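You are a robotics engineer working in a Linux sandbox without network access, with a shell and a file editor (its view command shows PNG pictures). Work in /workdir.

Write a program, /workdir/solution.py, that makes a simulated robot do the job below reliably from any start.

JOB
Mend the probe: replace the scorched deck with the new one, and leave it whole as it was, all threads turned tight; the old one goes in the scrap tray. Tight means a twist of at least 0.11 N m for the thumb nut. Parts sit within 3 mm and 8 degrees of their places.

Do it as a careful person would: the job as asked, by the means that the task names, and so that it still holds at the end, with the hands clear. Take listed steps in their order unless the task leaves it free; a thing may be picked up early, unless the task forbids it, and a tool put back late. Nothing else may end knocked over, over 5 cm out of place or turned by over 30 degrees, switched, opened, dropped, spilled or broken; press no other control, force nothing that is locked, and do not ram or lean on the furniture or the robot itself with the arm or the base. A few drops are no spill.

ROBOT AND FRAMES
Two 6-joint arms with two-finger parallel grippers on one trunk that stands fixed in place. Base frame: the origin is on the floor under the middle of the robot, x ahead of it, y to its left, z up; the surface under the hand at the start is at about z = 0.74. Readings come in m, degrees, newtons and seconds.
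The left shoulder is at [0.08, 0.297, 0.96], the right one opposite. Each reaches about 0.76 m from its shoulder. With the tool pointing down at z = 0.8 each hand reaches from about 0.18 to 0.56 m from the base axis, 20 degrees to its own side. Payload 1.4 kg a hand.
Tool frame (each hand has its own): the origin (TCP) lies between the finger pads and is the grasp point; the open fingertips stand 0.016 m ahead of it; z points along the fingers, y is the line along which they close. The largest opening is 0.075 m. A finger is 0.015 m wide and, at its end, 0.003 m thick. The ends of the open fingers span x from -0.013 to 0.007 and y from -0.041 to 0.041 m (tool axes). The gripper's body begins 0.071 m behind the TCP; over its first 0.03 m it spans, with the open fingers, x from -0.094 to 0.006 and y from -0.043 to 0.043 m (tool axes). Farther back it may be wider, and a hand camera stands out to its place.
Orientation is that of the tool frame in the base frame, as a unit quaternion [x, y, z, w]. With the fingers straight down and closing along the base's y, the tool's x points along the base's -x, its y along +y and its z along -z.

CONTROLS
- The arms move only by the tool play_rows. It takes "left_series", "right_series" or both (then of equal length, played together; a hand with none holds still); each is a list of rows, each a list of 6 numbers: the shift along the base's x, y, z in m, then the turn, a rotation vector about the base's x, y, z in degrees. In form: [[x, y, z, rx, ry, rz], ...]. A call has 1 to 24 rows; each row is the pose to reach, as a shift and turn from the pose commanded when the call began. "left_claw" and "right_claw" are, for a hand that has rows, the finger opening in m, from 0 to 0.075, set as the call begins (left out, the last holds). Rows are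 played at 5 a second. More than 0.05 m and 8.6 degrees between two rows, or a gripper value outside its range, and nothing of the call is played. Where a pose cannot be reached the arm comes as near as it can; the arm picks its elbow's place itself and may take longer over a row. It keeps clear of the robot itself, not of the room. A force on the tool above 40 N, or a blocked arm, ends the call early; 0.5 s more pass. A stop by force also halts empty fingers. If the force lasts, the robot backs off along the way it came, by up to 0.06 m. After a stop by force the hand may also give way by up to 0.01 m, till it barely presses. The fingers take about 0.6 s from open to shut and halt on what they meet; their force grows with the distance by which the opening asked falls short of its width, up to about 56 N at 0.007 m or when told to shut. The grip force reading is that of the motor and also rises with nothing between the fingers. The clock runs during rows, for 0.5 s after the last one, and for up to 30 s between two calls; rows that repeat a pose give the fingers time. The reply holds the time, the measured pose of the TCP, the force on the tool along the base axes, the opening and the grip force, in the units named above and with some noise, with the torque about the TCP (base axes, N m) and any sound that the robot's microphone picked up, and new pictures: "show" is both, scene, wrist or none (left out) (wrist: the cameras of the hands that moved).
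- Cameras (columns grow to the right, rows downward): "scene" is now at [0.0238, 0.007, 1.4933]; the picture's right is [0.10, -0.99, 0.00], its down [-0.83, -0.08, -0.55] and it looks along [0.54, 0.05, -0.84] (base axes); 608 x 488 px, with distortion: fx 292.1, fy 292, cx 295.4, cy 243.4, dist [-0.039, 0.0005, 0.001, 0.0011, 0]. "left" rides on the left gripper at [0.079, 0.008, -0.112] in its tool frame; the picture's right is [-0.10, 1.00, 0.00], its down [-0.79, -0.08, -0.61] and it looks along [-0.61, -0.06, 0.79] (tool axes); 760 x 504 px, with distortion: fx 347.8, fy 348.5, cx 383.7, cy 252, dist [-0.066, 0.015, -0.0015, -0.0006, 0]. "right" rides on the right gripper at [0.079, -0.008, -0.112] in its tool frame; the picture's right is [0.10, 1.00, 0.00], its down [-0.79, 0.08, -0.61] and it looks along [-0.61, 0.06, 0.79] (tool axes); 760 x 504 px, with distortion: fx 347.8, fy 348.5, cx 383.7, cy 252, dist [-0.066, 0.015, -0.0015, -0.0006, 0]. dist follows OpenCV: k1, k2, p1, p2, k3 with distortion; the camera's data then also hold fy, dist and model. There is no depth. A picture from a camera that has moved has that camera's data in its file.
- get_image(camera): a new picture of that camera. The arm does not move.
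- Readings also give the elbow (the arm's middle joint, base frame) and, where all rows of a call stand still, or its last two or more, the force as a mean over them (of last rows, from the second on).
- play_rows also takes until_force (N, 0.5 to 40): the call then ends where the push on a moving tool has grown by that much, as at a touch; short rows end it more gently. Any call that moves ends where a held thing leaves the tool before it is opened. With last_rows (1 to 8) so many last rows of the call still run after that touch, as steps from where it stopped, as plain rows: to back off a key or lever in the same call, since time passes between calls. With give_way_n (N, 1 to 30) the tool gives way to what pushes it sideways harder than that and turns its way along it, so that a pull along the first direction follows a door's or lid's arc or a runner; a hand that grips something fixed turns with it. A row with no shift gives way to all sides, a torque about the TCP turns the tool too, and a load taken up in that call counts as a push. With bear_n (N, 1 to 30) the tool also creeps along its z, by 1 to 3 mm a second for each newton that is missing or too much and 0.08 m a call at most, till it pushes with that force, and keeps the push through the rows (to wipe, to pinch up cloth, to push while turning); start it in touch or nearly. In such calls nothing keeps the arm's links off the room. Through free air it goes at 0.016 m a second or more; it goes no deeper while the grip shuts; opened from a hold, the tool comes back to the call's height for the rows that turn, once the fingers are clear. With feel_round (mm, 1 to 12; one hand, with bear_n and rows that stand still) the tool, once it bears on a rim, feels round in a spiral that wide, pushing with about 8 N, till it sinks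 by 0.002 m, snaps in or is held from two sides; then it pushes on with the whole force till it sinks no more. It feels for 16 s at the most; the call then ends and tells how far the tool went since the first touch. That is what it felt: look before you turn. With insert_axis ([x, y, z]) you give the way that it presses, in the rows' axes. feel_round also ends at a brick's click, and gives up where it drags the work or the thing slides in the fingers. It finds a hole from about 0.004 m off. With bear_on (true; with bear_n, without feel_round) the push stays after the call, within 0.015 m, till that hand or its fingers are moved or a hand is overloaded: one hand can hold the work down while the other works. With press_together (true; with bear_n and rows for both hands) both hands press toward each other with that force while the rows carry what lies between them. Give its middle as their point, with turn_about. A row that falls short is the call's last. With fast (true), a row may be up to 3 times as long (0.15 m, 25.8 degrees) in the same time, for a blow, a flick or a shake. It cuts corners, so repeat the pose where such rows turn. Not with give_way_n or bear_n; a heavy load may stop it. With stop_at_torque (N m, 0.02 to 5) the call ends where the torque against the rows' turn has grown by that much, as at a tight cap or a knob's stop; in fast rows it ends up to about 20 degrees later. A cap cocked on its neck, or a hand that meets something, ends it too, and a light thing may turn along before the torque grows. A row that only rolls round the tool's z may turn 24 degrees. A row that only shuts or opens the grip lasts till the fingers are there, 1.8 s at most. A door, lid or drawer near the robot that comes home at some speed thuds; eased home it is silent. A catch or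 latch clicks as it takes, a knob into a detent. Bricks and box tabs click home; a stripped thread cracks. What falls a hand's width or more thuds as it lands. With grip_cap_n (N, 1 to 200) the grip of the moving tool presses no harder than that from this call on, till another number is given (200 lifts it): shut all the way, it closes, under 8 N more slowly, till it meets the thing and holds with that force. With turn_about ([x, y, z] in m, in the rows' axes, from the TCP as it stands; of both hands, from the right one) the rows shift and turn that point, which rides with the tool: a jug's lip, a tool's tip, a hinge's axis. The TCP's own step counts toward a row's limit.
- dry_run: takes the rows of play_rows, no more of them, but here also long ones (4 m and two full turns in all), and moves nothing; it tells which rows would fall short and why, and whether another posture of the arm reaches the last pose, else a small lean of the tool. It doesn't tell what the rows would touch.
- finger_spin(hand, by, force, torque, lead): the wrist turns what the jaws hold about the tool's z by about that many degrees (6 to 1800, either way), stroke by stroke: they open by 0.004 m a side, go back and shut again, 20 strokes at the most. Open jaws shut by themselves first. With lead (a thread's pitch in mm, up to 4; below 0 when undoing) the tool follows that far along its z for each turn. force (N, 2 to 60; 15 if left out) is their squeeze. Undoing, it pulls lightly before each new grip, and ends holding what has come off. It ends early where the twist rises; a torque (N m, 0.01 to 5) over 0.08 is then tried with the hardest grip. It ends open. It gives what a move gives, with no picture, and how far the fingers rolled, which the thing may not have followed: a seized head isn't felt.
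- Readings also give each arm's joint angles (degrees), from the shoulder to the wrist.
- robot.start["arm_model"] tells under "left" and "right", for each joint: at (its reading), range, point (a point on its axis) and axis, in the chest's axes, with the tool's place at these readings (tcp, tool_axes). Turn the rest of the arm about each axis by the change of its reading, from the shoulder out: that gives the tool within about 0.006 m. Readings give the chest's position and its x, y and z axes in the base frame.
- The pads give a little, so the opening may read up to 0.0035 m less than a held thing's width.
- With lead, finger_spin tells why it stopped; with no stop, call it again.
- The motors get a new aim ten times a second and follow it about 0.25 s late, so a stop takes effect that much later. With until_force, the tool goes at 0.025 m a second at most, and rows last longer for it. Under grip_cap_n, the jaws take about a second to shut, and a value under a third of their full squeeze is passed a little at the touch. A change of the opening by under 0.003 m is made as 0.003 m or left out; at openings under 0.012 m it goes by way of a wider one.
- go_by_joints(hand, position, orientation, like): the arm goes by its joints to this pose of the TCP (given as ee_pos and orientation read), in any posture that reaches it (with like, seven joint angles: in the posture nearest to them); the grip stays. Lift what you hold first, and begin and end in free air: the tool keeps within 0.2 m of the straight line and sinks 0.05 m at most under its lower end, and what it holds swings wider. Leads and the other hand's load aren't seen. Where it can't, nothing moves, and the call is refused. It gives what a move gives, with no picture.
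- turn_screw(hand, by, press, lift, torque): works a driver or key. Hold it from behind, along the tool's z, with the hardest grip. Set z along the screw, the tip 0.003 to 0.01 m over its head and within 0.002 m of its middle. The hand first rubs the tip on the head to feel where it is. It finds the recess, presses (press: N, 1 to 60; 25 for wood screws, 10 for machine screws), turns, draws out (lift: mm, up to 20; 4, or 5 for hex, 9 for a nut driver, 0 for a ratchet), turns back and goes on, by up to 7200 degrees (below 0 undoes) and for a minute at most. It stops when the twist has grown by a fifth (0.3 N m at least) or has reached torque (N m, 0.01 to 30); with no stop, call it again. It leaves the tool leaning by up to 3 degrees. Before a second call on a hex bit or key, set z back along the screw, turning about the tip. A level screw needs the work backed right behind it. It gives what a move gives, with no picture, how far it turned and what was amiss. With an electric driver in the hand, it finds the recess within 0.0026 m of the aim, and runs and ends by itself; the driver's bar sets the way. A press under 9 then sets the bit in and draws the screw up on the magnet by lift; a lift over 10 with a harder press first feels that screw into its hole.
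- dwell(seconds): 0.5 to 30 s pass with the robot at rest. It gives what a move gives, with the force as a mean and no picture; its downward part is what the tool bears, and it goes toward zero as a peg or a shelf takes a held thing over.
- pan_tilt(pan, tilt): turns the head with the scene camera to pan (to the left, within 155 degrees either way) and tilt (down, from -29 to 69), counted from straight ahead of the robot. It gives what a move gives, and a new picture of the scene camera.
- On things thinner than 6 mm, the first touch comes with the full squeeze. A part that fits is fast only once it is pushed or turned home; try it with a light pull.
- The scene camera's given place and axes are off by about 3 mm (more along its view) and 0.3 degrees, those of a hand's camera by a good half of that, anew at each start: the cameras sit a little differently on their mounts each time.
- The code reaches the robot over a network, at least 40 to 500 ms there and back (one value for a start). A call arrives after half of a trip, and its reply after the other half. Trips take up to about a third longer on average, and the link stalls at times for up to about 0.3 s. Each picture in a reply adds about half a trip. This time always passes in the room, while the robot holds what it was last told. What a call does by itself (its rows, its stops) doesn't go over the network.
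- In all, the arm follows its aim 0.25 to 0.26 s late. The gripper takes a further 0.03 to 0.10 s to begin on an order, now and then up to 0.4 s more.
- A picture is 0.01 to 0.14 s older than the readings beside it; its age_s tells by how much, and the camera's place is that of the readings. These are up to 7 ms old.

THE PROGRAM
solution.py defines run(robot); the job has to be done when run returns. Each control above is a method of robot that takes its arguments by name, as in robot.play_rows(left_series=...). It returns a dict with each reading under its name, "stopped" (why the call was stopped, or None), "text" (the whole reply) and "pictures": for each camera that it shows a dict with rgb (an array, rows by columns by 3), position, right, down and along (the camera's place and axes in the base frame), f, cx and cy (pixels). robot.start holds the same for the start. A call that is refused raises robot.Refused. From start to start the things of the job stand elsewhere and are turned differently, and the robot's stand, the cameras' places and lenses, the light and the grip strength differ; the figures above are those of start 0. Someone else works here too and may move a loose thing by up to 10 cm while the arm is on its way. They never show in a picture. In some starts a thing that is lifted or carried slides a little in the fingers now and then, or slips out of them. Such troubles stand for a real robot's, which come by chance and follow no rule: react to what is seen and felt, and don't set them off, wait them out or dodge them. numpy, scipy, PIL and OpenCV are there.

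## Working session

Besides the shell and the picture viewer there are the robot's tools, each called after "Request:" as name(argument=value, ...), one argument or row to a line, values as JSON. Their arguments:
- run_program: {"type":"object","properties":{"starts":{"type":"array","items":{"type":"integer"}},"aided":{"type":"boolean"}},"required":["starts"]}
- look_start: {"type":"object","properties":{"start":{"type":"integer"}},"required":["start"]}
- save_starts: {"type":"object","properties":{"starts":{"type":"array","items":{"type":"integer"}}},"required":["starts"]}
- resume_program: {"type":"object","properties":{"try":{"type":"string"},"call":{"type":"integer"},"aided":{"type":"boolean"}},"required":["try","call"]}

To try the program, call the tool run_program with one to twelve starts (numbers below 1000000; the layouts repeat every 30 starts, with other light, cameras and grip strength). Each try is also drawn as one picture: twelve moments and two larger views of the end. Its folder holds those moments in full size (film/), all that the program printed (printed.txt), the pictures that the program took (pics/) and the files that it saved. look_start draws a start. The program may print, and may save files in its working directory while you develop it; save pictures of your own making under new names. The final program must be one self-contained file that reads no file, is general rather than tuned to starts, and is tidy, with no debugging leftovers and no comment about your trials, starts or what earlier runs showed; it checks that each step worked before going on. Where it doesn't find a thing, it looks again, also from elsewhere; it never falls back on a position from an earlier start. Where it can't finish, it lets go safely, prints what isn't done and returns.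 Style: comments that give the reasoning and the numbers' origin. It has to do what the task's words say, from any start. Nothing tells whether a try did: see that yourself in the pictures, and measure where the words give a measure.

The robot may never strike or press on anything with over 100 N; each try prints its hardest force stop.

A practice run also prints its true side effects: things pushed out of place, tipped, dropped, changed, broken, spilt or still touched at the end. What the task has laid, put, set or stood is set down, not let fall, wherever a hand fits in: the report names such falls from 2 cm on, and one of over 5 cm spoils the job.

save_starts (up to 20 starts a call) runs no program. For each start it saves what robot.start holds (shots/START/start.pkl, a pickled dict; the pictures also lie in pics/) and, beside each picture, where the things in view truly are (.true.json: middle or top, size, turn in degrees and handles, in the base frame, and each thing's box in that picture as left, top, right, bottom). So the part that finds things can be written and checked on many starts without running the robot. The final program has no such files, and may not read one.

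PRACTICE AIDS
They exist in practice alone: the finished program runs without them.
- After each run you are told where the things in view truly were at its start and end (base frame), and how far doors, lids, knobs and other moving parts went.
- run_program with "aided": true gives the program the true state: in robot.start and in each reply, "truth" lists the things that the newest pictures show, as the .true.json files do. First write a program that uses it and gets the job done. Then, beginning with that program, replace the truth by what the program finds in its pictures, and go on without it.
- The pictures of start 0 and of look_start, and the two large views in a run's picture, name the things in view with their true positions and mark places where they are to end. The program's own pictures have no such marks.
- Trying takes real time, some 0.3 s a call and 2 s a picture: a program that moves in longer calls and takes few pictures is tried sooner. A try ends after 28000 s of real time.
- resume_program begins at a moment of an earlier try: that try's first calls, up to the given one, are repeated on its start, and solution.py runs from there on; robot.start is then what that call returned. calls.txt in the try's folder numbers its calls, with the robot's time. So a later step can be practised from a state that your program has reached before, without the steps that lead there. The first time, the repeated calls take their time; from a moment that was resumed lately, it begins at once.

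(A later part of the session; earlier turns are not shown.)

```bash
cd /workdir; cat src/f_job.py
```

```text
# ---------------------------------------------------------------------------------------------
# The bench: what stands where, and how things are found, taken and stood somewhere
# ---------------------------------------------------------------------------------------------

class Bench:
    def __init__(self, robot):
        self.robot = robot
        self.arms = self.worker, self.helper = Arm(robot, "left"), Arm(robot, "right")
        # The lowest deck is taken with the hand leaning back, or the rod would meet the hand's body.
        self.old = Part("scorched deck", GREEN, 25, 10, 18, 30, 2, 30, pitch=-12)
        self.new = Part("new deck", GREEN, 25, 10, 18, 30, 2, 30, pitch=-12)
        self.decks = [Part("camera deck", PURPLE, 25, 10, 18, 48, 2, 30),
                      Part("compass deck", BLUE, 25, 10, 18, 66, 2, 30),
                      Part("radio deck", YELLOW, 25, 10, 18, 84, 2, 30)]
        self.shell = Part("shell", None, 29, 72, 72, 30, 50, 15)
        self.lid = Part("lid", RED, 29, 10, 10, 102, 2.5, 30)
        self.nut = Part("nut", None, 11.7, 14, 14, 117, 1.5, 30)
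        self.probe, self.tray = Probe([self.old, *self.decks], self.shell, self.lid, self.nut), Tray()
        self.stack, self.on_table = self.probe.stack, [self.probe, self.new, self.tray]
        self.table = None

    def others(self, thing):
        return [other for other in self.on_table if other is not thing and other.p is not None
                and not (other is self.probe and thing in self.stack)]

    def holder(self, part):
        return next((arm for arm in self.arms if arm.held is part), None)

    # ----- Seeing

    def survey(self, things, pan=0):
        """With the hands out of the way, map the table and find these things by the scene camera.
        Returns those that it does not find."""
        for arm in self.arms:
            self.rest(arm)
        view = View(self.robot.pan_tilt(pan=pan, tilt=56)["pictures"]["scene"])
        self.table, missing = Table(view), []
        for thing in things:
            fits = [Fit(view, thing.shape(marks=False), p, R, (5, 3, 0.3, 5), (4,))
                    for p, R in thing.candidates(view, AHEAD, 0.55)[:8]
                    if -thing.radius - 0.04 < self.table.room(p) < 0.005
                    and all(apart(p, other.p) > 0.035 for other in self.others(thing))]
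            fit = max(fits, key=lambda fit: fit.good, default=None)
            log("survey", thing.name, [(f.p[:2] * 1e3, round(f.good, 2)) for f in fits])
            if fit is None or fit.good < (0.35 if thing is self.tray else 0.55):
                note(view, fit, "survey " + thing.name, None)
                missing.append(thing)
            else:
                thing.p, thing.R = at(fit.p), turned(yaw_of(fit.R)) if thing is self.tray else thing.R
        return missing

    def locate(self, arm, view, thing, reach=0.045, floor=0.0):
        """Find a thing that stands within reach of where it was, so high up, in a hand's picture.
        Returns by how much it stands higher than that."""
        for other in self.others(thing):
            if other is not self.tray and other is not self.shell:
                view.block(other.hull())
        fit = find_thing(view, thing, reach, floor, arm.doubt(thing.p))
        note(view, fit, "locate " + thing.name, thing.p)
        if fit.good < (0.4 if thing is self.tray else 0.55):
            raise Lost(thing)
        if thing.keyed:
            R = fit.R @ turned(key_yaw(view, fit.p, fit.R, thing.hue))
            fit = Fit(view, thing.shape(), fit.p, R, (1, 1, arm.doubt(thing.p)[1], 3), (3,))
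            note(view, fit, "keyed " + thing.name, thing.p)
        excess = fit.p[2] - TABLE - floor
        if thing is not self.tray:
            arm.learn(view, fit, thing, floor)
        thing.p = fit.p
        if thing.keyed or thing is self.tray:
            thing.R = turned(yaw_of(fit.R))
        return excess

    def search(self, thing):
        """Look for a thing that is hidden or has been moved or dropped: with a hand's camera from several
        sides, and in between with the scene camera. That one is too far off to tell the nut or the shell."""
        if thing.p is None:  # the one place that the scene camera does not see is behind the probe
            thing.p = at(AHEAD) if self.probe.p is None else at(self.probe.p + 0.08 * unit(self.probe.p * [1, 1, 0]))
        for swing, pan in ((0, 0), (60, 20), (-60, -20)):
            for arm in sorted(self.arms, key=lambda arm: apart(thing.p, arm.shoulder)):
                # From 0.06 m before it and 0.19 m up, the picture takes in 0.13 m all round it.
                yaw = arm.bearing(thing.p) + swing
                pitch = np.clip(250 * (apart(thing.p, arm.shoulder) - 0.38), 0, 25)
                p, R = at(thing.p - turned(yaw) @ [0.06 + 0.006 * pitch, 0, 0], 0.19), orient(yaw, pitch)
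                if arm.held is None and arm.reach(p, R) is not None:
                    with suppress(Lost):
                        arm.watched = None
                        self.locate(arm, self.travel(arm, p, R, opening=0.075, look=True), thing, 0.14)
                        return
                    break
            if thing.hue is not None and not self.survey([thing], pan):
                return
        raise Trouble(f"the {thing.name} is nowhere to be seen standing on the table")

    def see_held(self, arm, view):
        """Find the held part in the fingers, in which it may have slid."""
        part, (p, R) = arm.held, arm.carried()
        fit = Fit(view, part.shape(), p, R, (2, 2, 1, 2))
        if fit.good < 0.6:
            fit = max(fit, Fit(view, part.shape(), p, R, (6, 6, 8, 8), (22, 10, 4)), key=lambda fit: fit.good)
        note(view, fit, "held " + part.name, p)
        if fit.good < 0.4 or arm.opening < part.width - 0.005:
            raise Trouble(f"the {part.name} is not in the fingers")
        part.p, part.R = fit.p, fit.R
        arm.note_grip(fit.p, fit.R)
        if part is not self.shell:
            view.block(part.hull())

    # ----- Moving, gripping and setting down

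    def travel_height(self, arm):
        """Of the TCP, for the fingers and all that hangs from them to pass 20 mm over the probe."""
        hang = 0.017 if arm.held is None else max(0.017, arm.p[2] - arm.carried()[0][2] + 0.005)
        return TABLE + self.probe.top + 0.02 + hang

    def travel(self, arm, p, R, **options):
        for other in self.arms:
            if other is not arm:
                self.rest(other)
        return arm.travel(p, R, self.travel_height(arm), **options)

    def rest(self, arm):
        """Out to the side, where the arm hides nothing and is not in the other's way."""
        R = orient(40 * arm.outward)
        p = at(np.r_[arm.shoulder, 0] - 0.25 * R[:, 0], 0.24)
        if norm(arm.p - p) > 0.03:
            arm.travel(p, R, self.travel_height(arm))

    def close_on(self, arm, part, R, look):
        """Come down on a part, looking again on the way, for it may be moved at any time; then grip it."""
        look(arm.go(grip_point(part, part.p, R) + 0.02 * UP, R, look=True))
        for _ in range(3):
            arm.settle(grip_point(part, part.p, R), R, 0.0015)
            look(arm.hold(look=True))
            if norm(grip_point(part, part.p, R) - arm.p) < 0.0028:
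                break
        arm.note_grip(part.p, part.R)
        view = arm.relax(5, opening=0.0, squeeze=part.squeeze, look=True)
        log("   shut", part.name, (grip_point(part, part.p, R) - arm.p) * 1e3, arm.opening)
        arm.watched = None
        if abs(arm.opening - part.width + 0.001) > 0.003:  # the pads give by about a millimetre
            arm.relax(3, opening=part.opening)
            raise Trouble(f"the fingers missed the {part.name}")
        arm.held = part
        (self.stack if part in self.stack else self.on_table).remove(part)
        self.see_held(arm, view)

    def release(self, arm, opening=None):
        part, (p, R) = arm.held, arm.carried()
        part.p, part.R = p, turned(yaw_of(R))
        arm.relax(3, opening=opening or part.opening)
        arm.held = arm.watched = None

    def set_down(self, arm, p, heading, opening=None):
        """Stand the held part at p, which is just below it, and look that it stands."""
        part, (tcp, R) = arm.held, arm.holding(p, heading)
        for depth in (0.004, 0.010, 0.016):
            arm.go(tcp - depth * UP, R, step=0.006)
            log("   down", (arm.p - tcp) * 1e3, arm.force)
            if arm.p[2] > tcp[2] - depth + 0.0025:  # the arm stops short: the part stands
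                break
        if arm.p[2] > tcp[2] + 0.008:
            raise Trouble(f"something lies where the {part.name} was to go")
        self.release(arm, opening)
        self.on_table.append(part)
        view = arm.play(arm.lead(arm.column(arm.p, arm.R, arm.p[2] + 0.035)), look=True)
        self.locate(arm, view, part, 0.025, p[2] - TABLE)

    def fetch(self, part, goal):
        """Get a part into a hand so that it can go on to its goal, by way of other places if need be."""
        for _ in range(10):
            arm = self.holder(part)
            if arm is not None:
                if goal(arm, *arm.held_as()) < np.inf:
                    return arm
                self.park(arm, goal)
            p, yaw = part.p, yaw_of(part.R)
            grip = self.best_grip(part, p, yaw, goal) or self.best_grip(part, p, yaw, anyhow)
            if grip is None:
                raise Trouble(f"no hand can get at the {part.name}")
            _, arm, swing, pitch = grip
            log("PICK", part.name, arm.side, swing, pitch, part.p * 1e3, "cost %.1f" % grip[0])
            R = orient(arm.bearing(p) + swing, pitch)
            view = self.travel(arm, grip_point(part, p, R) + 0.05 * UP, R, opening=part.opening, look=True)
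            self.locate(arm, view, part)
            if apart(part.p, p) < 0.012 and abs(wrap(yaw_of(part.R) - yaw)) < 10:  # else the choice is made anew
                self.close_on(arm, part, R, lambda view: self.locate(arm, view, part, 0.012))
        raise Trouble(f"the {part.name} can't be brought into the right grip")

    def park(self, arm, goal):
        """Stand the held part near the probe, so that it can be taken from there for its goal."""
        part, (pitch, twist) = arm.held, arm.held_as()
        spots = self.free_spots(part, 0.022)
        spots = spots[(apart(spots, arm.shoulder) > 0.19) & (apart(spots, self.worker.shoulder) < 0.47)]

        def surcharge(p, swing):
            cost = hindrance(arm, part, p, swing, pitch, self.others(part))
            grip = self.best_grip(part, p, arm.bearing(p) + swing + twist, goal) if cost < np.inf else None
            return cost + 0.3 * grip[0] if grip else np.inf

        best = cheapest([(apart(p, self.probe.p) / 0.2 + abs(swing) / 180 + max(0.05 - self.table.room(p), 0) / 0.04,
                          p, swing) for p in spots for swing in SWINGS], surcharge)
        if best is None:
            raise Trouble(f"there is no room on the table for the {part.name}")
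        _, p, swing = best
        log("PARK", part.name, arm.side, swing, p * 1e3, "cost %.1f" % best[0])
        heading = arm.bearing(p) + swing
        self.see_held(arm, self.travel(arm, *arm.holding(p + 0.02 * UP, heading), look=True))
        self.set_down(arm, p, heading)

    # ----- Choosing

    def best_grip(self, part, p, yaw, goal):
        """The cheapest (cost, arm, swing, pitch) to take a part that stands so. goal(arm, pitch, twist) is
        the cost of what is to be done with it then; twist is the part's yaw from the hand's heading."""
        options = [(abs(swing) / 90 + abs(pitch) / 20 + (arm is self.helper)
                    + goal(arm, pitch, wrap(yaw - arm.bearing(p) - swing)), arm, swing, pitch)
                   for arm in self.arms for swing in SWINGS for pitch in {part.pitch, *PITCHES}]

        def surcharge(arm, swing, pitch):
            tips = p + np.outer([1, -1], turned(arm.bearing(p) + swing)[:, 1]) * (part.radius + 0.03)
            cramped = np.sum(self.table.room(tips) < -0.005) * (part is not self.probe)
            return cramped + hindrance(arm, part, p, swing, pitch, self.others(part))

        return cheapest([option for option in options if option[0] < np.inf], surcharge)

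    def free_spots(self, part, gap):
        """Where the part would stand on bare table, this far from everything else, and farther from
        the two things that the hand must get at while all the rest stands about."""
        spots = self.table.spots(part.radius + 0.008)
        for other in self.others(part):
            spots = spots[other.gap(spots) > part.radius + gap + 0.03 * (other in (self.probe, self.new))]
        return spots
```

```bash
cd /workdir; cat src/g_job.py
```

```text
# ---------------------------------------------------------------------------------------------
# The job
# ---------------------------------------------------------------------------------------------

STROKE = 108  # degrees to either side; the wrist rolls 118
UNDO, DO_UP = 1, -1  # the thread is right-handed: 0.8 mm a turn, 5 mm long
LIFT = 0.105  # with the probe so high, the camera under the hand that holds its base clears the tray
TIGHT, TIGHTEN_TO = 0.11, 0.19  # N m; the readings scatter by 0.03, hence the margin


class Job(Bench):
    origin = spot = None  # where the probe stood, and where it is worked on

    # ----- Where the probe stands

    def find_things(self):
        missing = [self.probe, self.tray, self.new]
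        for pan in (0, 20, -20):
            missing = missing and self.survey(missing, pan)
        for thing in missing:
            self.search(thing)
        self.origin = self.probe.p

    def choose_spot(self):
        """Choose the working arm and the probe's place. That arm lifts straight up over the rod only within
        0.33 m of its shoulder; the other reaches the probe level from 0.44 to 0.66 m."""
        probe, rest = self.probe, self.others(self.probe)
        self.worker, self.helper = sorted(self.arms, key=lambda arm: apart(probe.p, arm.shoulder))
        spots = np.vstack([probe.p, self.table.spots(probe.radius + 0.012)])
        near, far = (apart(spots, arm.shoulder) for arm in (self.worker, self.helper))
        gap = np.min([thing.gap(spots) for thing in rest], axis=0)
        fit = (near > 0.22) & (near < 0.33) & (far > 0.44) & (far < 0.66) & (gap > probe.radius + 0.03)
        cost = apart(spots, probe.p) / 0.2 + abs(near - 0.29) / 0.08 + np.maximum(0.12 - gap, 0) / 0.02

        def bother(p):
            """What it costs to get at the new deck and the tray, with the probe standing at p."""
            origin, probe.p = probe.p, p
            grip, drop = self.best_grip(self.new, self.new.p, 0, anyhow), min(self.tray_drops().values())
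            probe.p = origin
            return min(grip[0] if grip else 20, 20) + min(drop, 20)

        least = bother(None)
        best = cheapest(list(zip(cost[fit], spots[fit])), lambda p: 0.5 * (bother(p) - least))
        if best is None:
            raise Trouble("there is no free place to work on the probe")
        self.spot = best[1]
        log("SPOT", self.worker.side, self.spot * 1e3, "cost %.1f" % best[0])

    def move_probe(self, p):
        """Carry the probe by its nut, without turning it, and low, so that it would stay upright if it slipped."""
        probe, start = self.probe, at(self.probe.p)
        if apart(start, p) < 0.005 and probe in self.on_table:
            return

        def goal(arm, pitch, twist):
            swing = wrap(-twist - arm.bearing(p))
            turn = abs(swing - np.clip(swing, -95, 95))
            return turn / 10 + hindrance(arm, probe, p, np.clip(swing, -95, 95), pitch, self.others(probe))

        arm = self.fetch(probe, goal)
        heading = arm.bearing(p) + np.clip(wrap(-arm.held_as()[1] - arm.bearing(p)), -95, 95)
        start = at(probe.p)
        way = np.linspace(start, p, 20)
        clear = (all(thing.gap(way).min() > probe.radius + 0.02 for thing in self.others(probe))
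                 and (self.table.room(way[apart(way, start) > 0.1]) > probe.radius).all())
        height = (0.014 if clear else self.tray.top + 0.02) * UP
        log("CARRY", p * 1e3, heading, height)
        self.see_held(arm, arm.go(*arm.holding(start + height, heading_of(arm.R)), step=0.01, look=True))
        self.see_held(arm, arm.go(*arm.holding(p + height, heading), look=True))
        self.set_down(arm, p, heading)

    def calibrate(self):
        """Four looks at the standing probe, from all round, show most of the arm's errors."""
        arm, probe = self.worker, self.probe
        for swing in (100, 35, -35, -100):
            R = orient(arm.bearing(probe.p) + swing)
            self.locate(arm, self.travel(arm, at(probe.p, 0.165), R, opening=self.nut.opening, look=True), probe)
        log("CALIBRATED", deg(arm.x[:9]))

    # ----- The nut

    def see_nut(self, view):
        """Find the probe under the open hand; returns by how much the nut stands above the lid."""
        probe = self.probe
        fit = Fit(view, probe.shape(), probe.p, np.eye(3), (3, 4, 1.5, 1), (16, 6))
        note(view, fit, "lid", probe.p)
        if fit.good < 0.5:
            raise Lost(probe)
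        if probe in self.on_table:
            self.worker.watched = None
            self.worker.learn(view, fit, probe)
        probe.p = at(fit.p) if probe in self.on_table else fit.p
        nut = Fit(view, Shape().ring(11.7, 126).ring(2.8, 126), fit.p + 0.0025 * UP, fit.R, (0.3, 3, 0.01, 0.01), (8, 3))
        note(view, nut, "nut", fit.p)
        if nut.good < 0.5:
            raise Trouble("the nut is not on the rod")
        log("   RISE %.2f" % ((nut.p - fit.p) @ fit.R[:, 2] * 1e3))
        return (nut.p - fit.p) @ fit.R[:, 2]

    def over_nut(self, way):
        """Bring the open hand over the nut; returns the headings of a stroke, and the nut's rise."""
        start, end = self.worker.bearing(self.probe.p) + way * STROKE * np.array([-1, 1])
        view = self.travel(self.worker, at(self.probe.p, 0.16), orient(start), opening=self.nut.opening, look=True)
        return start, end, self.see_nut(view)

    def strokes(self, way):
        """Turn the nut with the probe on the table, pressing down so that the base does not turn along.
        Yields the nut's rise before each stroke."""
        arm, shift = self.worker, np.zeros(3)
        start, end, rise = self.over_nut(way)
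        yield rise
        arm.settle(grip_point(self.probe, self.probe.p, orient(start)), orient(start))
        for k in range(20):  # eleven strokes are the whole thread
            press = 13 if way == UNDO and rise < 0.0005 else 8
            aims, last = arm.roll(np.r_[self.probe.p[:2], arm.p[2]], start, end, press)
            arm.play([arm.aim, arm.q, *aims, aims[-1], last], opening=0.0, squeeze=200, fast=True)
            p = grip_point(self.probe, self.probe.p, orient(start))
            aims, _ = arm.roll(p + shift, end, start, lift=0.003)
            view = arm.play([arm.aim, *aims], opening=self.nut.opening, fast=True, look=True)
            shift += 0.4 * (p - arm.p)
            rise = self.see_nut(view)
            yield rise
        raise Trouble("the nut does not follow the thread")

    def unscrew(self):
        for k, rise in enumerate(self.strokes(UNDO)):
            if k == 3 and rise < 0.0007:  # three strokes are 1.4 mm: the base turns along
                self.in_both_hands(UNDO)
                raise Trouble("the nut was too tight to be undone on the table")
            spare = spare + 1 if k and rise > 0.0044 else 0
            if spare > 2:
                return

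    def screw_down(self):
        for rise in self.strokes(DO_UP):
            if rise < 0.001:  # a stroke is 0.5 mm, and one that meets the lid would spin the probe
                return

    def take_base(self):
        """The helper comes in level and takes the base of the lifted probe, which it sees from the side."""
        arm, (p, R) = self.helper, self.worker.carried()
        shape = (Shape().solid(29, 0, 30).ring(29, 0).ring(29, 30).flank(29, 0, 30).flank(29, 30, 102)
                 .solid(29, 102, 112).ring(29, 102).ring(29, 112).flank(29, 102, 112, RED))
        level, doubt, spans = orient(arm.bearing(p), 80), (12, 12, 4, 1), (40, 16, 5)
        for back in (0.07, 0.035, 0.012, 0.0):
            turn = rot(np.cross(UP, R[:, 2])) @ level
            view = arm.go(p + 0.013 * R[:, 2] - turn @ [-0.002, 0, 0.008 + back], turn, step=0.012, look=True)
            fit = Fit(view, shape, p, R, doubt, spans)
            note(view, fit, "base", p)
            if fit.good < 0.45:
                raise Trouble("the other hand does not see the probe")
            p, R, doubt, spans = fit.p, fit.R, (4, 4, 1.5, 1), (16, 5)
        arm.relax(6, opening=0.0, squeeze=40)
        log("   helper shut", arm.opening)
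        if abs(arm.opening - 2 * self.probe.radius + 0.001) > 0.003:
            raise Trouble("the other hand missed the base")

    def wring(self, start, end):
        """Turn the nut against the other hand, feeling the twist in both wrists; returns the last twist."""
        arm, way, twists = self.worker, np.sign(end - start), [0.0]
        for stroke in range(5):
            p, heading = arm.p, start
            while abs(end - heading) > 4:
                step = way * min(24 if max(twists[-2:]) < 0.09 or way == UNDO else 10, abs(end - heading))
                aims, _ = arm.roll(p, heading, heading + step)
                arm.play(aims[1:] + aims[-1:] * 2)
                self.helper.read(arm.reply)
                heading += step
                twists.append(way * (self.helper.torque[2] - arm.torque[2]) / 2)
                log("   twist %.0f %.3f" % (heading - start, twists[-1]), arm.torque, self.helper.torque, "lag %.2f" % deg(arm.aim[5] - arm.q[5]), (arm.p - p) * 1e3, truth("base", "nut"))
                twist = np.mean(twists[-2:])
                # A long turn at one twist is the fingers slipping on the nut: they give no more.
                if way == DO_UP and (twist > TIGHTEN_TO or np.sum(np.array(twists) > TIGHT + 0.03) > 12):
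                    return twist
            if way == UNDO:
                break
            self.probe.p = arm.carried()[0]
            aims, _ = arm.roll(p, end, start, lift=0.003)
            arm.relax(3, opening=self.nut.opening)
            view = arm.play(aims, fast=True, look=True)
            with suppress(Trouble):
                self.see_nut(view)
            arm.settle(grip_point(self.probe, self.probe.p, orient(start)), orient(start), 0.002, 0.002)
            arm.relax(5, opening=0.0)
            arm.note_grip(self.probe.p, self.probe.R)
        return twist

    def in_both_hands(self, way):
        """The table's friction holds the base against no more than about 0.1 N m, and a hand that lies level
        can't get down to it there. So one hand lifts the probe by the nut, and the other holds the base."""
        worker, helper, probe = self.worker, self.helper, self.probe
        start, end, _ = self.over_nut(way)
        self.spot, R = at(probe.p), orient(helper.bearing(probe.p), 80)
        waiting = at(probe.p, LIFT + 0.013) - 0.12 * R[:, 2]
        helper.travel(waiting, R, self.travel_height(helper), opening=0.075)
        self.close_on(worker, probe, orient(start), self.see_nut)
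        self.see_held(worker, worker.go(worker.p + LIFT * UP, step=0.012, look=True))
        try:
            self.take_base()
            twist = self.wring(start, end)
        finally:
            worker.relax(3, opening=0.0)
            worker.note_grip(worker.carried()[0], probe.R)
            helper.relax(4, opening=0.075)
            helper.go(helper.p - 0.11 * helper.R[:, 2])
        heading = heading_of(worker.R)
        self.see_held(worker, worker.go(*worker.holding(self.spot + 0.012 * UP, heading), step=0.015, look=True))
        self.set_down(worker, self.spot, heading)
        return twist

    def tighten(self):
        self.screw_down()
        if self.in_both_hands(DO_UP) < TIGHT + 0.02:
            raise Trouble("the nut does not come tight")

    # ----- Parts off and on

    def see_probe(self, view):
        """A close look past what the hand holds; returns how far the probe is off the table."""
        fit = Fit(view, self.probe.shape(), self.probe.p, np.eye(3), (3, 1.5, 0.3, 1))
        note(view, fit, "probe", self.probe.p)
        if fit.good < 0.4:
            raise Lost(self.probe)
        self.probe.p = at(fit.p)
        return fit.p[2] - TABLE

    def slide(self, height, heading, step=0.005, look=False):
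        """Move the held part along the rod; returns by how much it stays above that height."""
        arm = self.worker
        p, R = arm.holding(at(self.probe.p, height), heading)
        view = arm.go(p, R, step=step, look=look)
        log("   slide %.0f" % (height * 1e3), (arm.p - p) * 1e3, arm.force)
        if look:
            self.see_held(arm, view)
            if self.see_probe(view) > 0.003:
                raise Trouble(f"the probe comes up with the {arm.held.name}")
        return arm.p[2] - p[2]

    def take_off(self, part):
        log("OFF", part.name)
        arm, heading = self.worker, self.worker.bearing(self.probe.p)
        part.p, R = at(self.probe.p, part.seat), orient(heading, part.pitch)
        p = grip_point(part, part.p, R)
        view = self.travel(arm, np.r_[p[:2], max(p[2] + 0.035, TABLE + 0.15)], R, opening=part.opening, look=True)
        self.locate(arm, view, part, 0.015, part.seat)
        self.close_on(arm, part, R, lambda view: self.locate(arm, view, part, 0.012, part.seat))
        if part is not self.nut:
            part.home = yaw_of(part.R)
        try:
            heights = np.linspace(part.seat + 0.008, ROD_TOP + 0.008, int((ROD_TOP - part.seat) / 0.035) + 2)
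            for height in heights:
                self.slide(height, heading, 0.008, look=True)
        except Trouble:
            if part is self.nut and arm.opening > part.width - 0.005:  # it is still on the thread
                self.slide(part.seat - 0.002, heading)
                self.release(arm)
                self.stack.append(part)
            raise

    def onto_probe(self, part):
        """The goal of a part that is to go on: held as it came off, and so turned that the wrist has room."""
        def goal(arm, pitch, twist):
            swing = 0 if part.home is None else abs(wrap(part.home - twist - arm.bearing(self.probe.p)))
            return swing / 45 if arm is self.worker and abs(pitch - part.pitch) < 5 and swing < 75 else np.inf
        return goal

    def put_on(self, part):
        arm = self.fetch(part, self.onto_probe(part))
        log("ON", part.name)
        heading = arm.bearing(self.probe.p) if part.home is None else part.home - arm.held_as()[1]
        mouth = self.decks[-1].seat + self.decks[-1].face if part is self.shell else ROD_TOP
        view = self.travel(arm, *arm.holding(at(self.probe.p, ROD_TOP + 0.02), heading), look=True)
        self.see_held(arm, view)
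        self.see_probe(view)
        for _ in range(6):
            for _ in range(3):
                arm.settle(*arm.holding(at(self.probe.p, mouth + 0.003), heading), 0.0008)
                view = arm.hold(look=True)
                self.see_held(arm, view)
                self.see_probe(view)
                log("   off", (part.p - at(self.probe.p, mouth)) * 1e3)
                if apart(part.p, self.probe.p) < 0.001:
                    break
            if self.slide(mouth - 0.007, heading) < 0.003:
                break
            self.slide(mouth + 0.01, heading, look=True)
        else:
            raise Trouble(f"the {part.name} does not go over the rod")
        if part.keyed:
            heading = part.home - arm.held_as()[1]
            for turn in (0, 4, -4, 8, -8, 12, -12):  # the key hole has 2 degrees of play each way
                self.slide(KEY_TOP + 0.003, heading + turn, 0.008)
                if self.slide(KEY_TOP - 0.007, heading + turn) < 0.003:
                    heading += turn
                    break
            else:
                raise Trouble(f"the {part.name} does not take the key rod")
        height = arm.carried()[0][2] - TABLE
        for level in np.linspace(height, part.seat - 0.003, int(abs(height - part.seat) / 0.015) + 2)[1:]:
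            if self.slide(level, heading, 0.006) > 0.006:
                raise Trouble(f"the {part.name} sticks")
        self.release(arm)
        self.stack.append(part)
        view = arm.go(np.r_[arm.p[:2], max(TABLE + 0.15, arm.p[2] + 0.03)], look=True)
        if self.locate(arm, view, part, 0.012, part.seat) > 0.004:
            raise Trouble(f"the {part.name} is not down on its seat")
        if part.keyed:
            for deck in self.decks:
                deck.home = yaw_of(part.R)

    def remove(self, part):
        if part in self.stack:
            if part is self.nut:
                self.unscrew()
            self.take_off(part)
        if part is self.old:
            self.new.home = part.home
        elif self.worker.held is part:
            self.park(self.worker, self.onto_probe(part))

    def refit(self, part):
        if part in self.stack:  # it fell down the rod or was let go too high: take it up again
            self.take_off(part)
        self.put_on(part)

    # ----- The two decks

    def bring_near(self):
        """Stand the new deck where it can be taken for the probe, while there is still room to move."""
        goal = self.onto_probe(self.new)
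        grip = self.new in self.on_table and self.best_grip(self.new, self.new.p, 0, goal)
        if not grip or grip[0] > 1.5:
            self.park(self.fetch(self.new, anyhow), goal)

    def tray_drop(self, arm, pitch):
        """The cheapest (cost, place in the tray's frame, swing) to stand the old deck in the tray."""
        def surcharge(offset, swing):
            p = at(self.tray.p + self.tray.R @ offset, self.tray.floor)
            return hindrance(arm, self.old, p, swing, pitch, self.others(self.old), self.old.width + 0.01)

        return cheapest([(norm(offset) / 0.04 + abs(swing) / 90, offset, swing) for swing in SWINGS[:5]
                         for offset in MM * lattice([-26, -13, 0, 13, 26], [-11, 0, 11], [0])], surcharge) or [np.inf]

    def tray_drops(self):
        return {(arm, pitch): self.tray_drop(arm, pitch)[0] for arm in self.arms for pitch in (self.old.pitch, *PITCHES)}

    def scrap(self):
        old, tray, drops = self.old, self.tray, self.tray_drops()
        if old in self.on_table and tray.contains(old):
            return
        arm = self.fetch(old, lambda arm, pitch, twist: drops[arm, min((old.pitch, *PITCHES), key=lambda p: abs(p - pitch))])
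        for look in (True, False):
            _, *drop = self.tray_drop(arm, arm.held_as()[0])
            if not drop:
                raise Trouble("the scrap tray is out of reach")
            p = at(tray.p + tray.R @ drop[0], tray.floor)
            heading = arm.bearing(p) + drop[1]
            log("SCRAP", arm.side, drop, p * 1e3)
            if look:
                view = self.travel(arm, *arm.holding(p + 0.06 * UP, heading), look=True)
            else:
                view = arm.go(*arm.holding(p + 0.035 * UP, heading), look=True)
            self.see_held(arm, view)
            self.locate(arm, view, tray)
        self.set_down(arm, at(tray.p + tray.R @ drop[0], tray.floor), heading, old.width + 0.01)
        if not tray.contains(old):
            raise Trouble("the scorched deck is not in the tray")

    # ----- All in order

    def recover(self, trouble):
        """Take stock after a step has failed: what has left the fingers, and where things are now."""
        lost = [trouble.thing] if isinstance(trouble, Lost) else []
        reply = self.robot.dwell(seconds=1)
        for arm in self.arms:
            arm.read(reply)
            part, arm.watched = arm.held, None
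            if part is not None and arm.opening < part.width - 0.005:
                self.release(arm)
                if part is not self.probe and apart(part.p, self.probe.p) < 0.006:
                    self.stack.append(part)
                else:
                    part.p = at(part.p)
                    self.on_table.append(part)
                    lost.append(part)
            if arm.held is self.probe:
                self.set_down(arm, at(arm.carried()[0]), heading_of(arm.R))
            arm.rise(self.travel_height(arm))
        for thing in lost:
            self.search(self.probe if thing in self.stack else thing)

    def attempt(self, step, *arguments):
        """Each step starts from the state that it finds, so it can simply be tried again."""
        trouble = None
        for _ in range(5):
            try:
                if trouble is not None:
                    self.recover(trouble)
                return step(*arguments)
            except (Trouble, self.robot.Refused) as error:
                trouble = error
                print(f"Trouble: {trouble}")
                log("TROUBLE", trouble)
        raise Trouble(str(trouble))

    def steps(self):
        upper = [*self.decks, self.shell, self.lid, self.nut]
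        yield "find the probe, the new deck and the tray", self.find_things
        yield "choose a place to work", self.choose_spot
        yield "bring the probe near", self.move_probe, self.spot
        yield "measure the arm's errors", self.calibrate
        yield "look over the table", self.survey, []
        yield "lay the new deck ready", self.bring_near
        for part in [*upper[::-1], self.old]:
            yield f"take off the {part.name}", self.remove, part
        yield "put the scorched deck in the tray", self.scrap
        for part in [self.new, *upper]:
            yield f"put on the {part.name}", self.refit, part
        yield "tighten the nut", self.tighten
        yield "put the probe back", self.move_probe, self.origin

    def finish(self):
        """Put down whatever is still held, and take the hands away."""
        for arm in self.arms:
            with suppress(Trouble, self.robot.Refused):
                self.recover(None)
                if arm.held is not None:
                    self.park(arm, anyhow)
            with suppress(Trouble, self.robot.Refused):
                self.rest(arm)


def run(robot):
    job = Job(robot)
    for task, *step in job.steps():
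        log("STEP", task)
        try:
            job.attempt(*step)
        except Trouble as trouble:
            print(f"Not done: could not {task} ({trouble}), nor what comes after it.")
            break
    else:
        print("Done: the new deck is in, the nut is tight and the scorched deck is in the tray.")
    job.finish()
```

```bash
cd /workdir; cat dev/drv.py; cat solution.py; cat dev/t9.py dev/t10.py dev/mv.py; ls runs | tail; ls runs/022_start2
```

```text
"""dev driver: logs to files, dumps states for resuming"""
import sys,pickle,time,os,traceback,numpy as np,cv2
sys.path.insert(0,'/workdir/dev')
import main as M
from main import *
np.set_printoptions(precision=2,suppress=True,linewidth=200)
class S: calls=0;t=0;T={};n=0;w0=time.time();fresh=set()
NAMES={'probe':'probe base','shell':'probe shell','lid':'probe lid','nut':'thumb nut'}
def log(*a):
    with open('log.txt','a') as f: print('[%d %.0f]'%(S.calls,S.t),*a,file=f)
def truth(*names):
    return [(t['centre'][2],t['yaw']) for n,t in S.T.items() if any(k in n for k in names) and n in S.fresh]
def draw(v,f,size=320,pad=14,tag=''):
    e=f.edges
    if e.count<12: return np.zeros((size,size,3),np.uint8)
    uv=e.uv;c=(uv.min(0)+uv.max(0))/2;h=(uv.max(0)-uv.min(0)).max()/2+pad;z=size/2/h
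    A=np.array([[z,0,size/2-z*c[0]],[0,z,size/2-z*c[1]]]);im=cv2.warpAffine(np.clip((v.img/255)**.7*255,0,255).astype(np.uint8),A,(size,size),flags=cv2.INTER_CUBIC)
    for p,m in zip(uv,getattr(e,'met',np.zeros(len(uv)))): cv2.circle(im,tuple(np.round(A@np.r_[p,1]).astype(int).tolist()),1,(0,255,255) if m else (255,0,255),-1)
    cv2.putText(im,'%s %.2f'%(tag,f.good),(3,14),0,.45,(255,255,0),1);return im
def note(view,fit,tag,guess):
    S.n+=1;os.makedirs('v',exist_ok=True)
    name=tag.split(' ',1)[-1] if ' ' in tag else 'probe';t=S.T.get(NAMES.get(name,name));tr=''
    if fit is not None and t is not None and t['name'] in S.fresh and tag!='nut':
        foot=np.r_[t['centre'][:2],t['foot_top_z'][0]];tr='| true err %s'%((fit.p-foot)*1e3).round(0)+' yaw %.0f tilt %s'%(wrap(yaw_of(fit.R)-t['yaw']),t['tilt'])
    if fit is None: log('    #%d'%S.n,tag,'NONE')
    else:
        log('    #%d'%S.n,tag,(fit.p*1e3).round(1),'d',None if guess is None else ((fit.p-guess)*1e3).round(1),'tilt %.1f yaw %.0f good %.2f share %.2f'%(tilt_of(fit.R),yaw_of(fit.R),fit.good,fit.edges.share),tr)
        cv2.imwrite('v/%03d.jpg'%S.n,draw(view,fit,tag='%d %s'%(S.n,tag))[...,::-1])
    if fit is None or fit.good<.6 or tag=='base' or 'tray' in tag:
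        d=dict(view.__dict__);d['img']=view.img.astype(np.uint8);d['blocked']=view.blocked>0
        import gzip;pickle.dump((d,tag,guess,fit and (fit.p,fit.R)),gzip.open('v/%03d.pkl'%S.n,'wb',1))
def load_view(path):
    import gzip;d,tag,guess,pose=pickle.load(gzip.open(path));v=View.__new__(View);v.__dict__.update(d);v.img=v.img.astype(np.float32);v.blocked=v.blocked.astype(np.float32);return v,tag,guess,pose
M.log,M.note,M.truth=log,note,truth
class Robot:
    def __init__(s,robot): s._r=robot;s.start=robot.start;s.Refused=robot.Refused;s._see(robot.start)
    def _see(s,r):
        S.t=r.get('time_s',S.t)
        if r.get('pictures'): S.fresh=set()
        for t in r.get('truth',[]) if r.get('pictures') else []:
            if 'centre' in t: S.T[t['name']]=t;S.fresh.add(t['name'])
    def __getattr__(s,n):
        f=getattr(s._r,n)
        def g(**kw):
            S.calls+=1
            try: r=f(**kw)
            except s.Refused as e: log('REFUSED',n,e);raise
            s._see(r)
            ex=[l[:200] for l in r.get('text','').split('\n') if l and not l.startswith(('left','right','chest','head','time_s')) and 'picture' not in l.lower()]
            if ex and n=='play_rows' or r.get('stopped'): log('   !!',ex,r.get('stopped'))
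            with open('calls.pkl','ab') as fo: pickle.dump((S.calls,n,kw,{k:v for k,v in r.items() if k not in('pictures','text')}),fo)
            return r
        return g
def dump(job,k):
    rb=job.robot;job.robot=None;keep=[a.reply for a in job.arms]
    for a in job.arms: a.robot=a.reply=None
    os.makedirs('st',exist_ok=True);pickle.dump((job,S.calls,S.n),open('st/%d.pkl'%k,'wb'));job.robot=rb
    for a,r in zip(job.arms,keep): a.robot,a.reply=rb,r
def drive(robot,resume=None,stop=None):
    robot=Robot(robot);first=0
    if resume:
        first=resume[1];job,S.calls,S.n=pickle.load(open('/workdir/runs/%s/st/%d.pkl'%resume,'rb'));job.robot=robot
        for a in job.arms: a.robot=robot;a.read(robot.start)
    else: job=Job(robot)
    try:
        for k,(task,*step) in enumerate(job.steps()):
            if k<first: continue
            if stop is not None and k>=stop: print('stopped at',k,task);return job
            dump(job,k);log('STEP',k,task,'wall %.0f'%(time.time()-S.w0))
            try: job.attempt(*step)
            except Trouble as e: print('Not done',k,task,e);break
        else: print('Done t',S.t,'wall %.0f'%(time.time()-S.w0))
        job.finish()
    except Exception: log(traceback.format_exc());print(traceback.format_exc()[-600:])
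    return job
import sys; sys.path.insert(0,'/workdir/dev')
import drv
def run(robot):
    drv.drive(robot)
import sys;sys.path.insert(0,'/workdir/dev')
from drv import *
ims=[]
for n in sys.argv[2:]:
    v,tag,guess,pose=load_view('/workdir/runs/%s/v/%03d.pkl'%(sys.argv[1],int(n)))
    im=v.img.copy();im[v.blocked>0]*=[1,.7,.7]
    if guess is not None: cv2.circle(im,tuple(v.px(guess).round().astype(int).tolist()),3,(255,0,255),-1)
    cv2.putText(im,'%s %s'%(n,tag),(3,20),0,.6,(255,255,0),1);ims.append(im[:400,60:700].astype(np.uint8))
while len(ims)%2: ims.append(0*ims[0])
cv2.imwrite('/workdir/pics/m.png',np.vstack([np.hstack(ims[i:i+2]) for i in range(0,len(ims),2)])[...,::-1])
import sys;sys.path.insert(0,'/workdir/dev')
from drv import *
class F: start=pickle.load(open('/workdir/shots/2/start.pkl','rb'))
J=Job(F);P={p.name:p for p in [J.old,J.new,*J.decks,J.shell,J.lid,J.nut,J.probe,J.tray]};ims=[]
for n in sys.argv[2:]:
    v,tag,guess,pose=load_view('/workdir/runs/%s/v/%03d.pkl'%(sys.argv[1],int(n)))
    t=P[tag.split(' ',1)[1]]
    for off in (0,.015):
        t.p=guess+[off,0,0];t0=time.time();f=find_thing(v,t,.045,0,(2.5,1));print(n,tag,(f.p-guess)*1e3,f.good,tilt_of(f.R),time.time()-t0)
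    ims.append(draw(v,f))
cv2.imwrite('/workdir/pics/m.png',np.hstack(ims)[...,::-1])
import sys,cv2,numpy as np
run=sys.argv[1];ims=[]
for a in sys.argv[2:]:
    r=[int(x) for x in a.split('-')]
    for n in range(r[0],r[-1]+1):
        im=cv2.imread('/workdir/runs/%s/v/%03d.jpg'%(run,n))
        if im is not None: ims.append(im)
w=min(4,len(ims))
while len(ims)%w: ims.append(0*ims[0])
cv2.imwrite('/workdir/pics/m.png',np.vstack([np.hstack(ims[i:i+w]) for i in range(0,len(ims),w)]))
020_start12
020_start14
020_start24
020_start25
020_start7
020_start8
021_start13
021_start2
022_start13
022_start2
calls.pkl
calls.txt
film
film.png
log.txt
pics
printed.txt
solution.py
st
v
```

```bash
cd /workdir; grep -n "" runs/022_start2/log.txt | sed -n '/STEP tighten/,$p' | cut -c1-230 | head -150
```

```text
(no output)
```

```bash
cd /workdir; grep -n "" runs/022_start2/log.txt | sed -n '/STEP 21/,$p' | grep -v "RISE\|#[0-9]* lid\|#[0-9]* nut" | cut -c1-230 | head -120; python3 dev/t9.py 022_start2 287 302 314 317
```

```text
427:[322 676] STEP 21 tighten the nut wall 819
470:[353 776]    shut probe [0.43 2.18 0.96] 0.0224
471:[353 776]     #285 held probe [365.9 211.9 739.5] d [-0.   0.  -0.7] tilt 0.1 yaw -0 good 0.87 share 0.89 | true err [-1. -4. -1.] yaw 61 tilt 0
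472:[354 779]     #286 held probe [360.7 213.2 836. ] d [ 0.3  0.4 -0.1] tilt 1.5 yaw -0 good 0.92 share 0.89 | true err [-3. -3.  1.] yaw 61 tilt 2
473:[355 781]     #287 base [367.2 233.1 851.1] d [ 6.5 19.9 15. ] tilt 3.3 yaw -0 good 0.46 share 1.00 | true err [ 3. 17. 16.] yaw 61 tilt 1
474:[356 784]     #288 base [369.4 233.3 850.6] d [ 2.1  0.3 -0.4] tilt 4.4 yaw -0 good 0.41 share 0.82 | true err [ 5. 17. 16.] yaw 61 tilt 1
475:[359 789] TROUBLE the other hand does not see the probe
476:[361 795]    down [-2.33  0.55 -0.3 ] [0.6 0.3 8.5]
477:[363 798]     #289 locate probe [353.5 214.9 739.9] d [-1.9 -0.8  0.1] tilt 0.3 yaw -0 good 0.87 share 0.97 | true err [-3. -4. -0.] yaw 61 tilt 0
493:[378 834]    shut probe [-0.1   0.89  0.97] 0.0224
494:[378 834]     #300 held probe [354.6 217.4 739.4] d [-0.   0.  -0.4] tilt 0.3 yaw -0 good 0.85 share 0.89 | true err [-1. -4. -1.] yaw -153 tilt 0
495:[379 837]     #301 held probe [347.9 218.8 836.1] d [ 0.4  0.3 -0.1] tilt 0.9 yaw -0 good 0.90 share 0.89 | true err [-3. -3.  1.] yaw -153 tilt 1
496:[380 839]     #302 base [350.9 237.6 850.6] d [ 3.  18.8 14.5] tilt 4.8 yaw -0 good 0.40 share 1.00 | true err [-0. 16. 16.] yaw -153 tilt 1
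497:[383 844] TROUBLE the other hand does not see the probe
498:[385 850]    down [-2.89  0.67 -0.25] [-1.4 -0.1  8.1]
499:[387 853]     #303 locate probe [338.9 222.8 739.6] d [-1.2 -0.2 -0.3] tilt 0.3 yaw 0 good 0.88 share 0.97 | true err [-2. -3. -0.] yaw -153 tilt 0
512:[397 876]    shut probe [-0.43  0.1   1.2 ] 0.0224
513:[397 876]     #312 held probe [339.6 222.4 739.5] d [ 0.2  0.  -0.1] tilt 0.2 yaw -0 good 0.82 share 0.89 | true err [-1. -4. -0.] yaw -153 tilt 0
514:[398 880]     #313 held probe [335.3 224.1 837.9] d [ 0.4  0.3 -0.1] tilt 1.0 yaw -0 good 0.90 share 0.89 | true err [-3. -3.  1.] yaw -153 tilt 1
515:[399 882]     #314 base [335.8 235.2 848.3] d [ 0.5 11.1 10.4] tilt 9.1 yaw -1 good 0.45 share 1.00 | true err [-2.  8. 11.] yaw -154 tilt 1
516:[400 884]     #315 base [338.1 239.  849.3] d [2.3 3.8 1. ] tilt 3.1 yaw -1 good 0.66 share 0.73 | true err [ 0. 12. 12.] yaw -154 tilt 1
517:[401 886]     #316 base [339.1 236.3 852.4] d [ 1.1 -2.7  3.1] tilt 2.8 yaw -0 good 0.55 share 0.65 | true err [ 0.  9. 14.] yaw -153 tilt 1
518:[402 888]     #317 base [339.4 235.2 852.4] d [ 0.3 -1.1  0.1] tilt 3.2 yaw -0 good 0.60 share 0.53 | true err [ 0.  8. 14.] yaw -153 tilt 1
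519:[403 890]    helper shut 0.0578
520:[404 892]    twist -24 0.225 [0.04 0.13 0.24] [-0.15 -0.19 -0.21] lag -2.30 [-0.03  0.29 -4.06] [(0.9, 153.0), (0.957, 160.0)]
521:[405 893]    twist -34 0.265 [0.09 0.14 0.27] [-0.18 -0.11 -0.26] lag -2.30 [ 0.42  0.51 -4.72] [(0.9, 153.0), (0.957, 160.0)]
522:[409 901]     #318 held probe [334.8 219.1 745.8] d [-2.6 -3.9  0. ] tilt 1.7 yaw -0 good 0.85 share 0.89 | true err [-2. -5.  1.] yaw -152 tilt 2
523:[410 902]    down [-1.36 -0.36 -0.46] [0.5 1.5 7.9]
524:[412 905]     #319 locate probe [335.8 222.3 740. ] d [-0.9  0.1  0.4] tilt 0.4 yaw -0 good 0.86 share 0.98 | true err [-1. -4. -0.] yaw -152 tilt 0
525:[412 905] STEP 22 put the probe back wall 1216
526:[412 905] PICK probe left 0 0 [335.84 222.34 739.97] cost 0.0
527:[415 914]     #320 locate probe [334.8 221.7 739.3] d [-1.1 -0.7 -0.7] tilt 0.3 yaw 0 good 0.85 share 1.00 | true err [-2. -4. -1.] yaw -152 tilt 0
528:[416 916]     #321 locate probe [336.4 221.8 739.2] d [ 1.6  0.1 -0.1] tilt 0.2 yaw -0 good 0.88 share 0.94 | true err [-1. -4. -1.] yaw -152 tilt 0
529:[418 919]     #322 locate probe [336.4 222.4 739.1] d [ 0.1  0.6 -0.1] tilt 0.2 yaw 0 good 0.86 share 0.89 | true err [-1. -4. -1.] yaw -152 tilt 0
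530:[419 921]    shut probe [0.49 1.75 0.49] 0.0224
531:[419 921]     #323 held probe [336.  221.6 739.8] d [-0.1 -0.8  0.4] tilt 0.5 yaw -0 good 0.83 share 0.89 | true err [-1. -4. -0.] yaw -152 tilt 1
532:[419 921] CARRY [455.84 145.49 740.  ] -15.343192927527603 [0.   0.   0.04]
533:[420 924]     #324 held probe [335.8 220.4 778. ] d [ 0.1 -0.1  0. ] tilt 0.5 yaw -1 good 0.88 share 0.89 | true err [-2. -3.  1.] yaw -153 tilt 1
534:[421 926]     #325 held probe [457.8 144.6 776. ] d [-0.1 -0.1 -0. ] tilt 0.5 yaw -0 good 0.92 share 0.89 | true err [-4. -4.  1.] yaw -153 tilt 1
535:[422 929]    down [ 0.83 -0.4   0.7 ] [ 6.4 -2.   3.1]
536:[424 932]     #326 locate probe [456.2 144.4 740.3] d [-0.7 -0.7 -0.4] tilt 0.4 yaw -0 good 0.86 share 0.98 | true err [-3. -6.  0.] yaw -153 tilt 0
```

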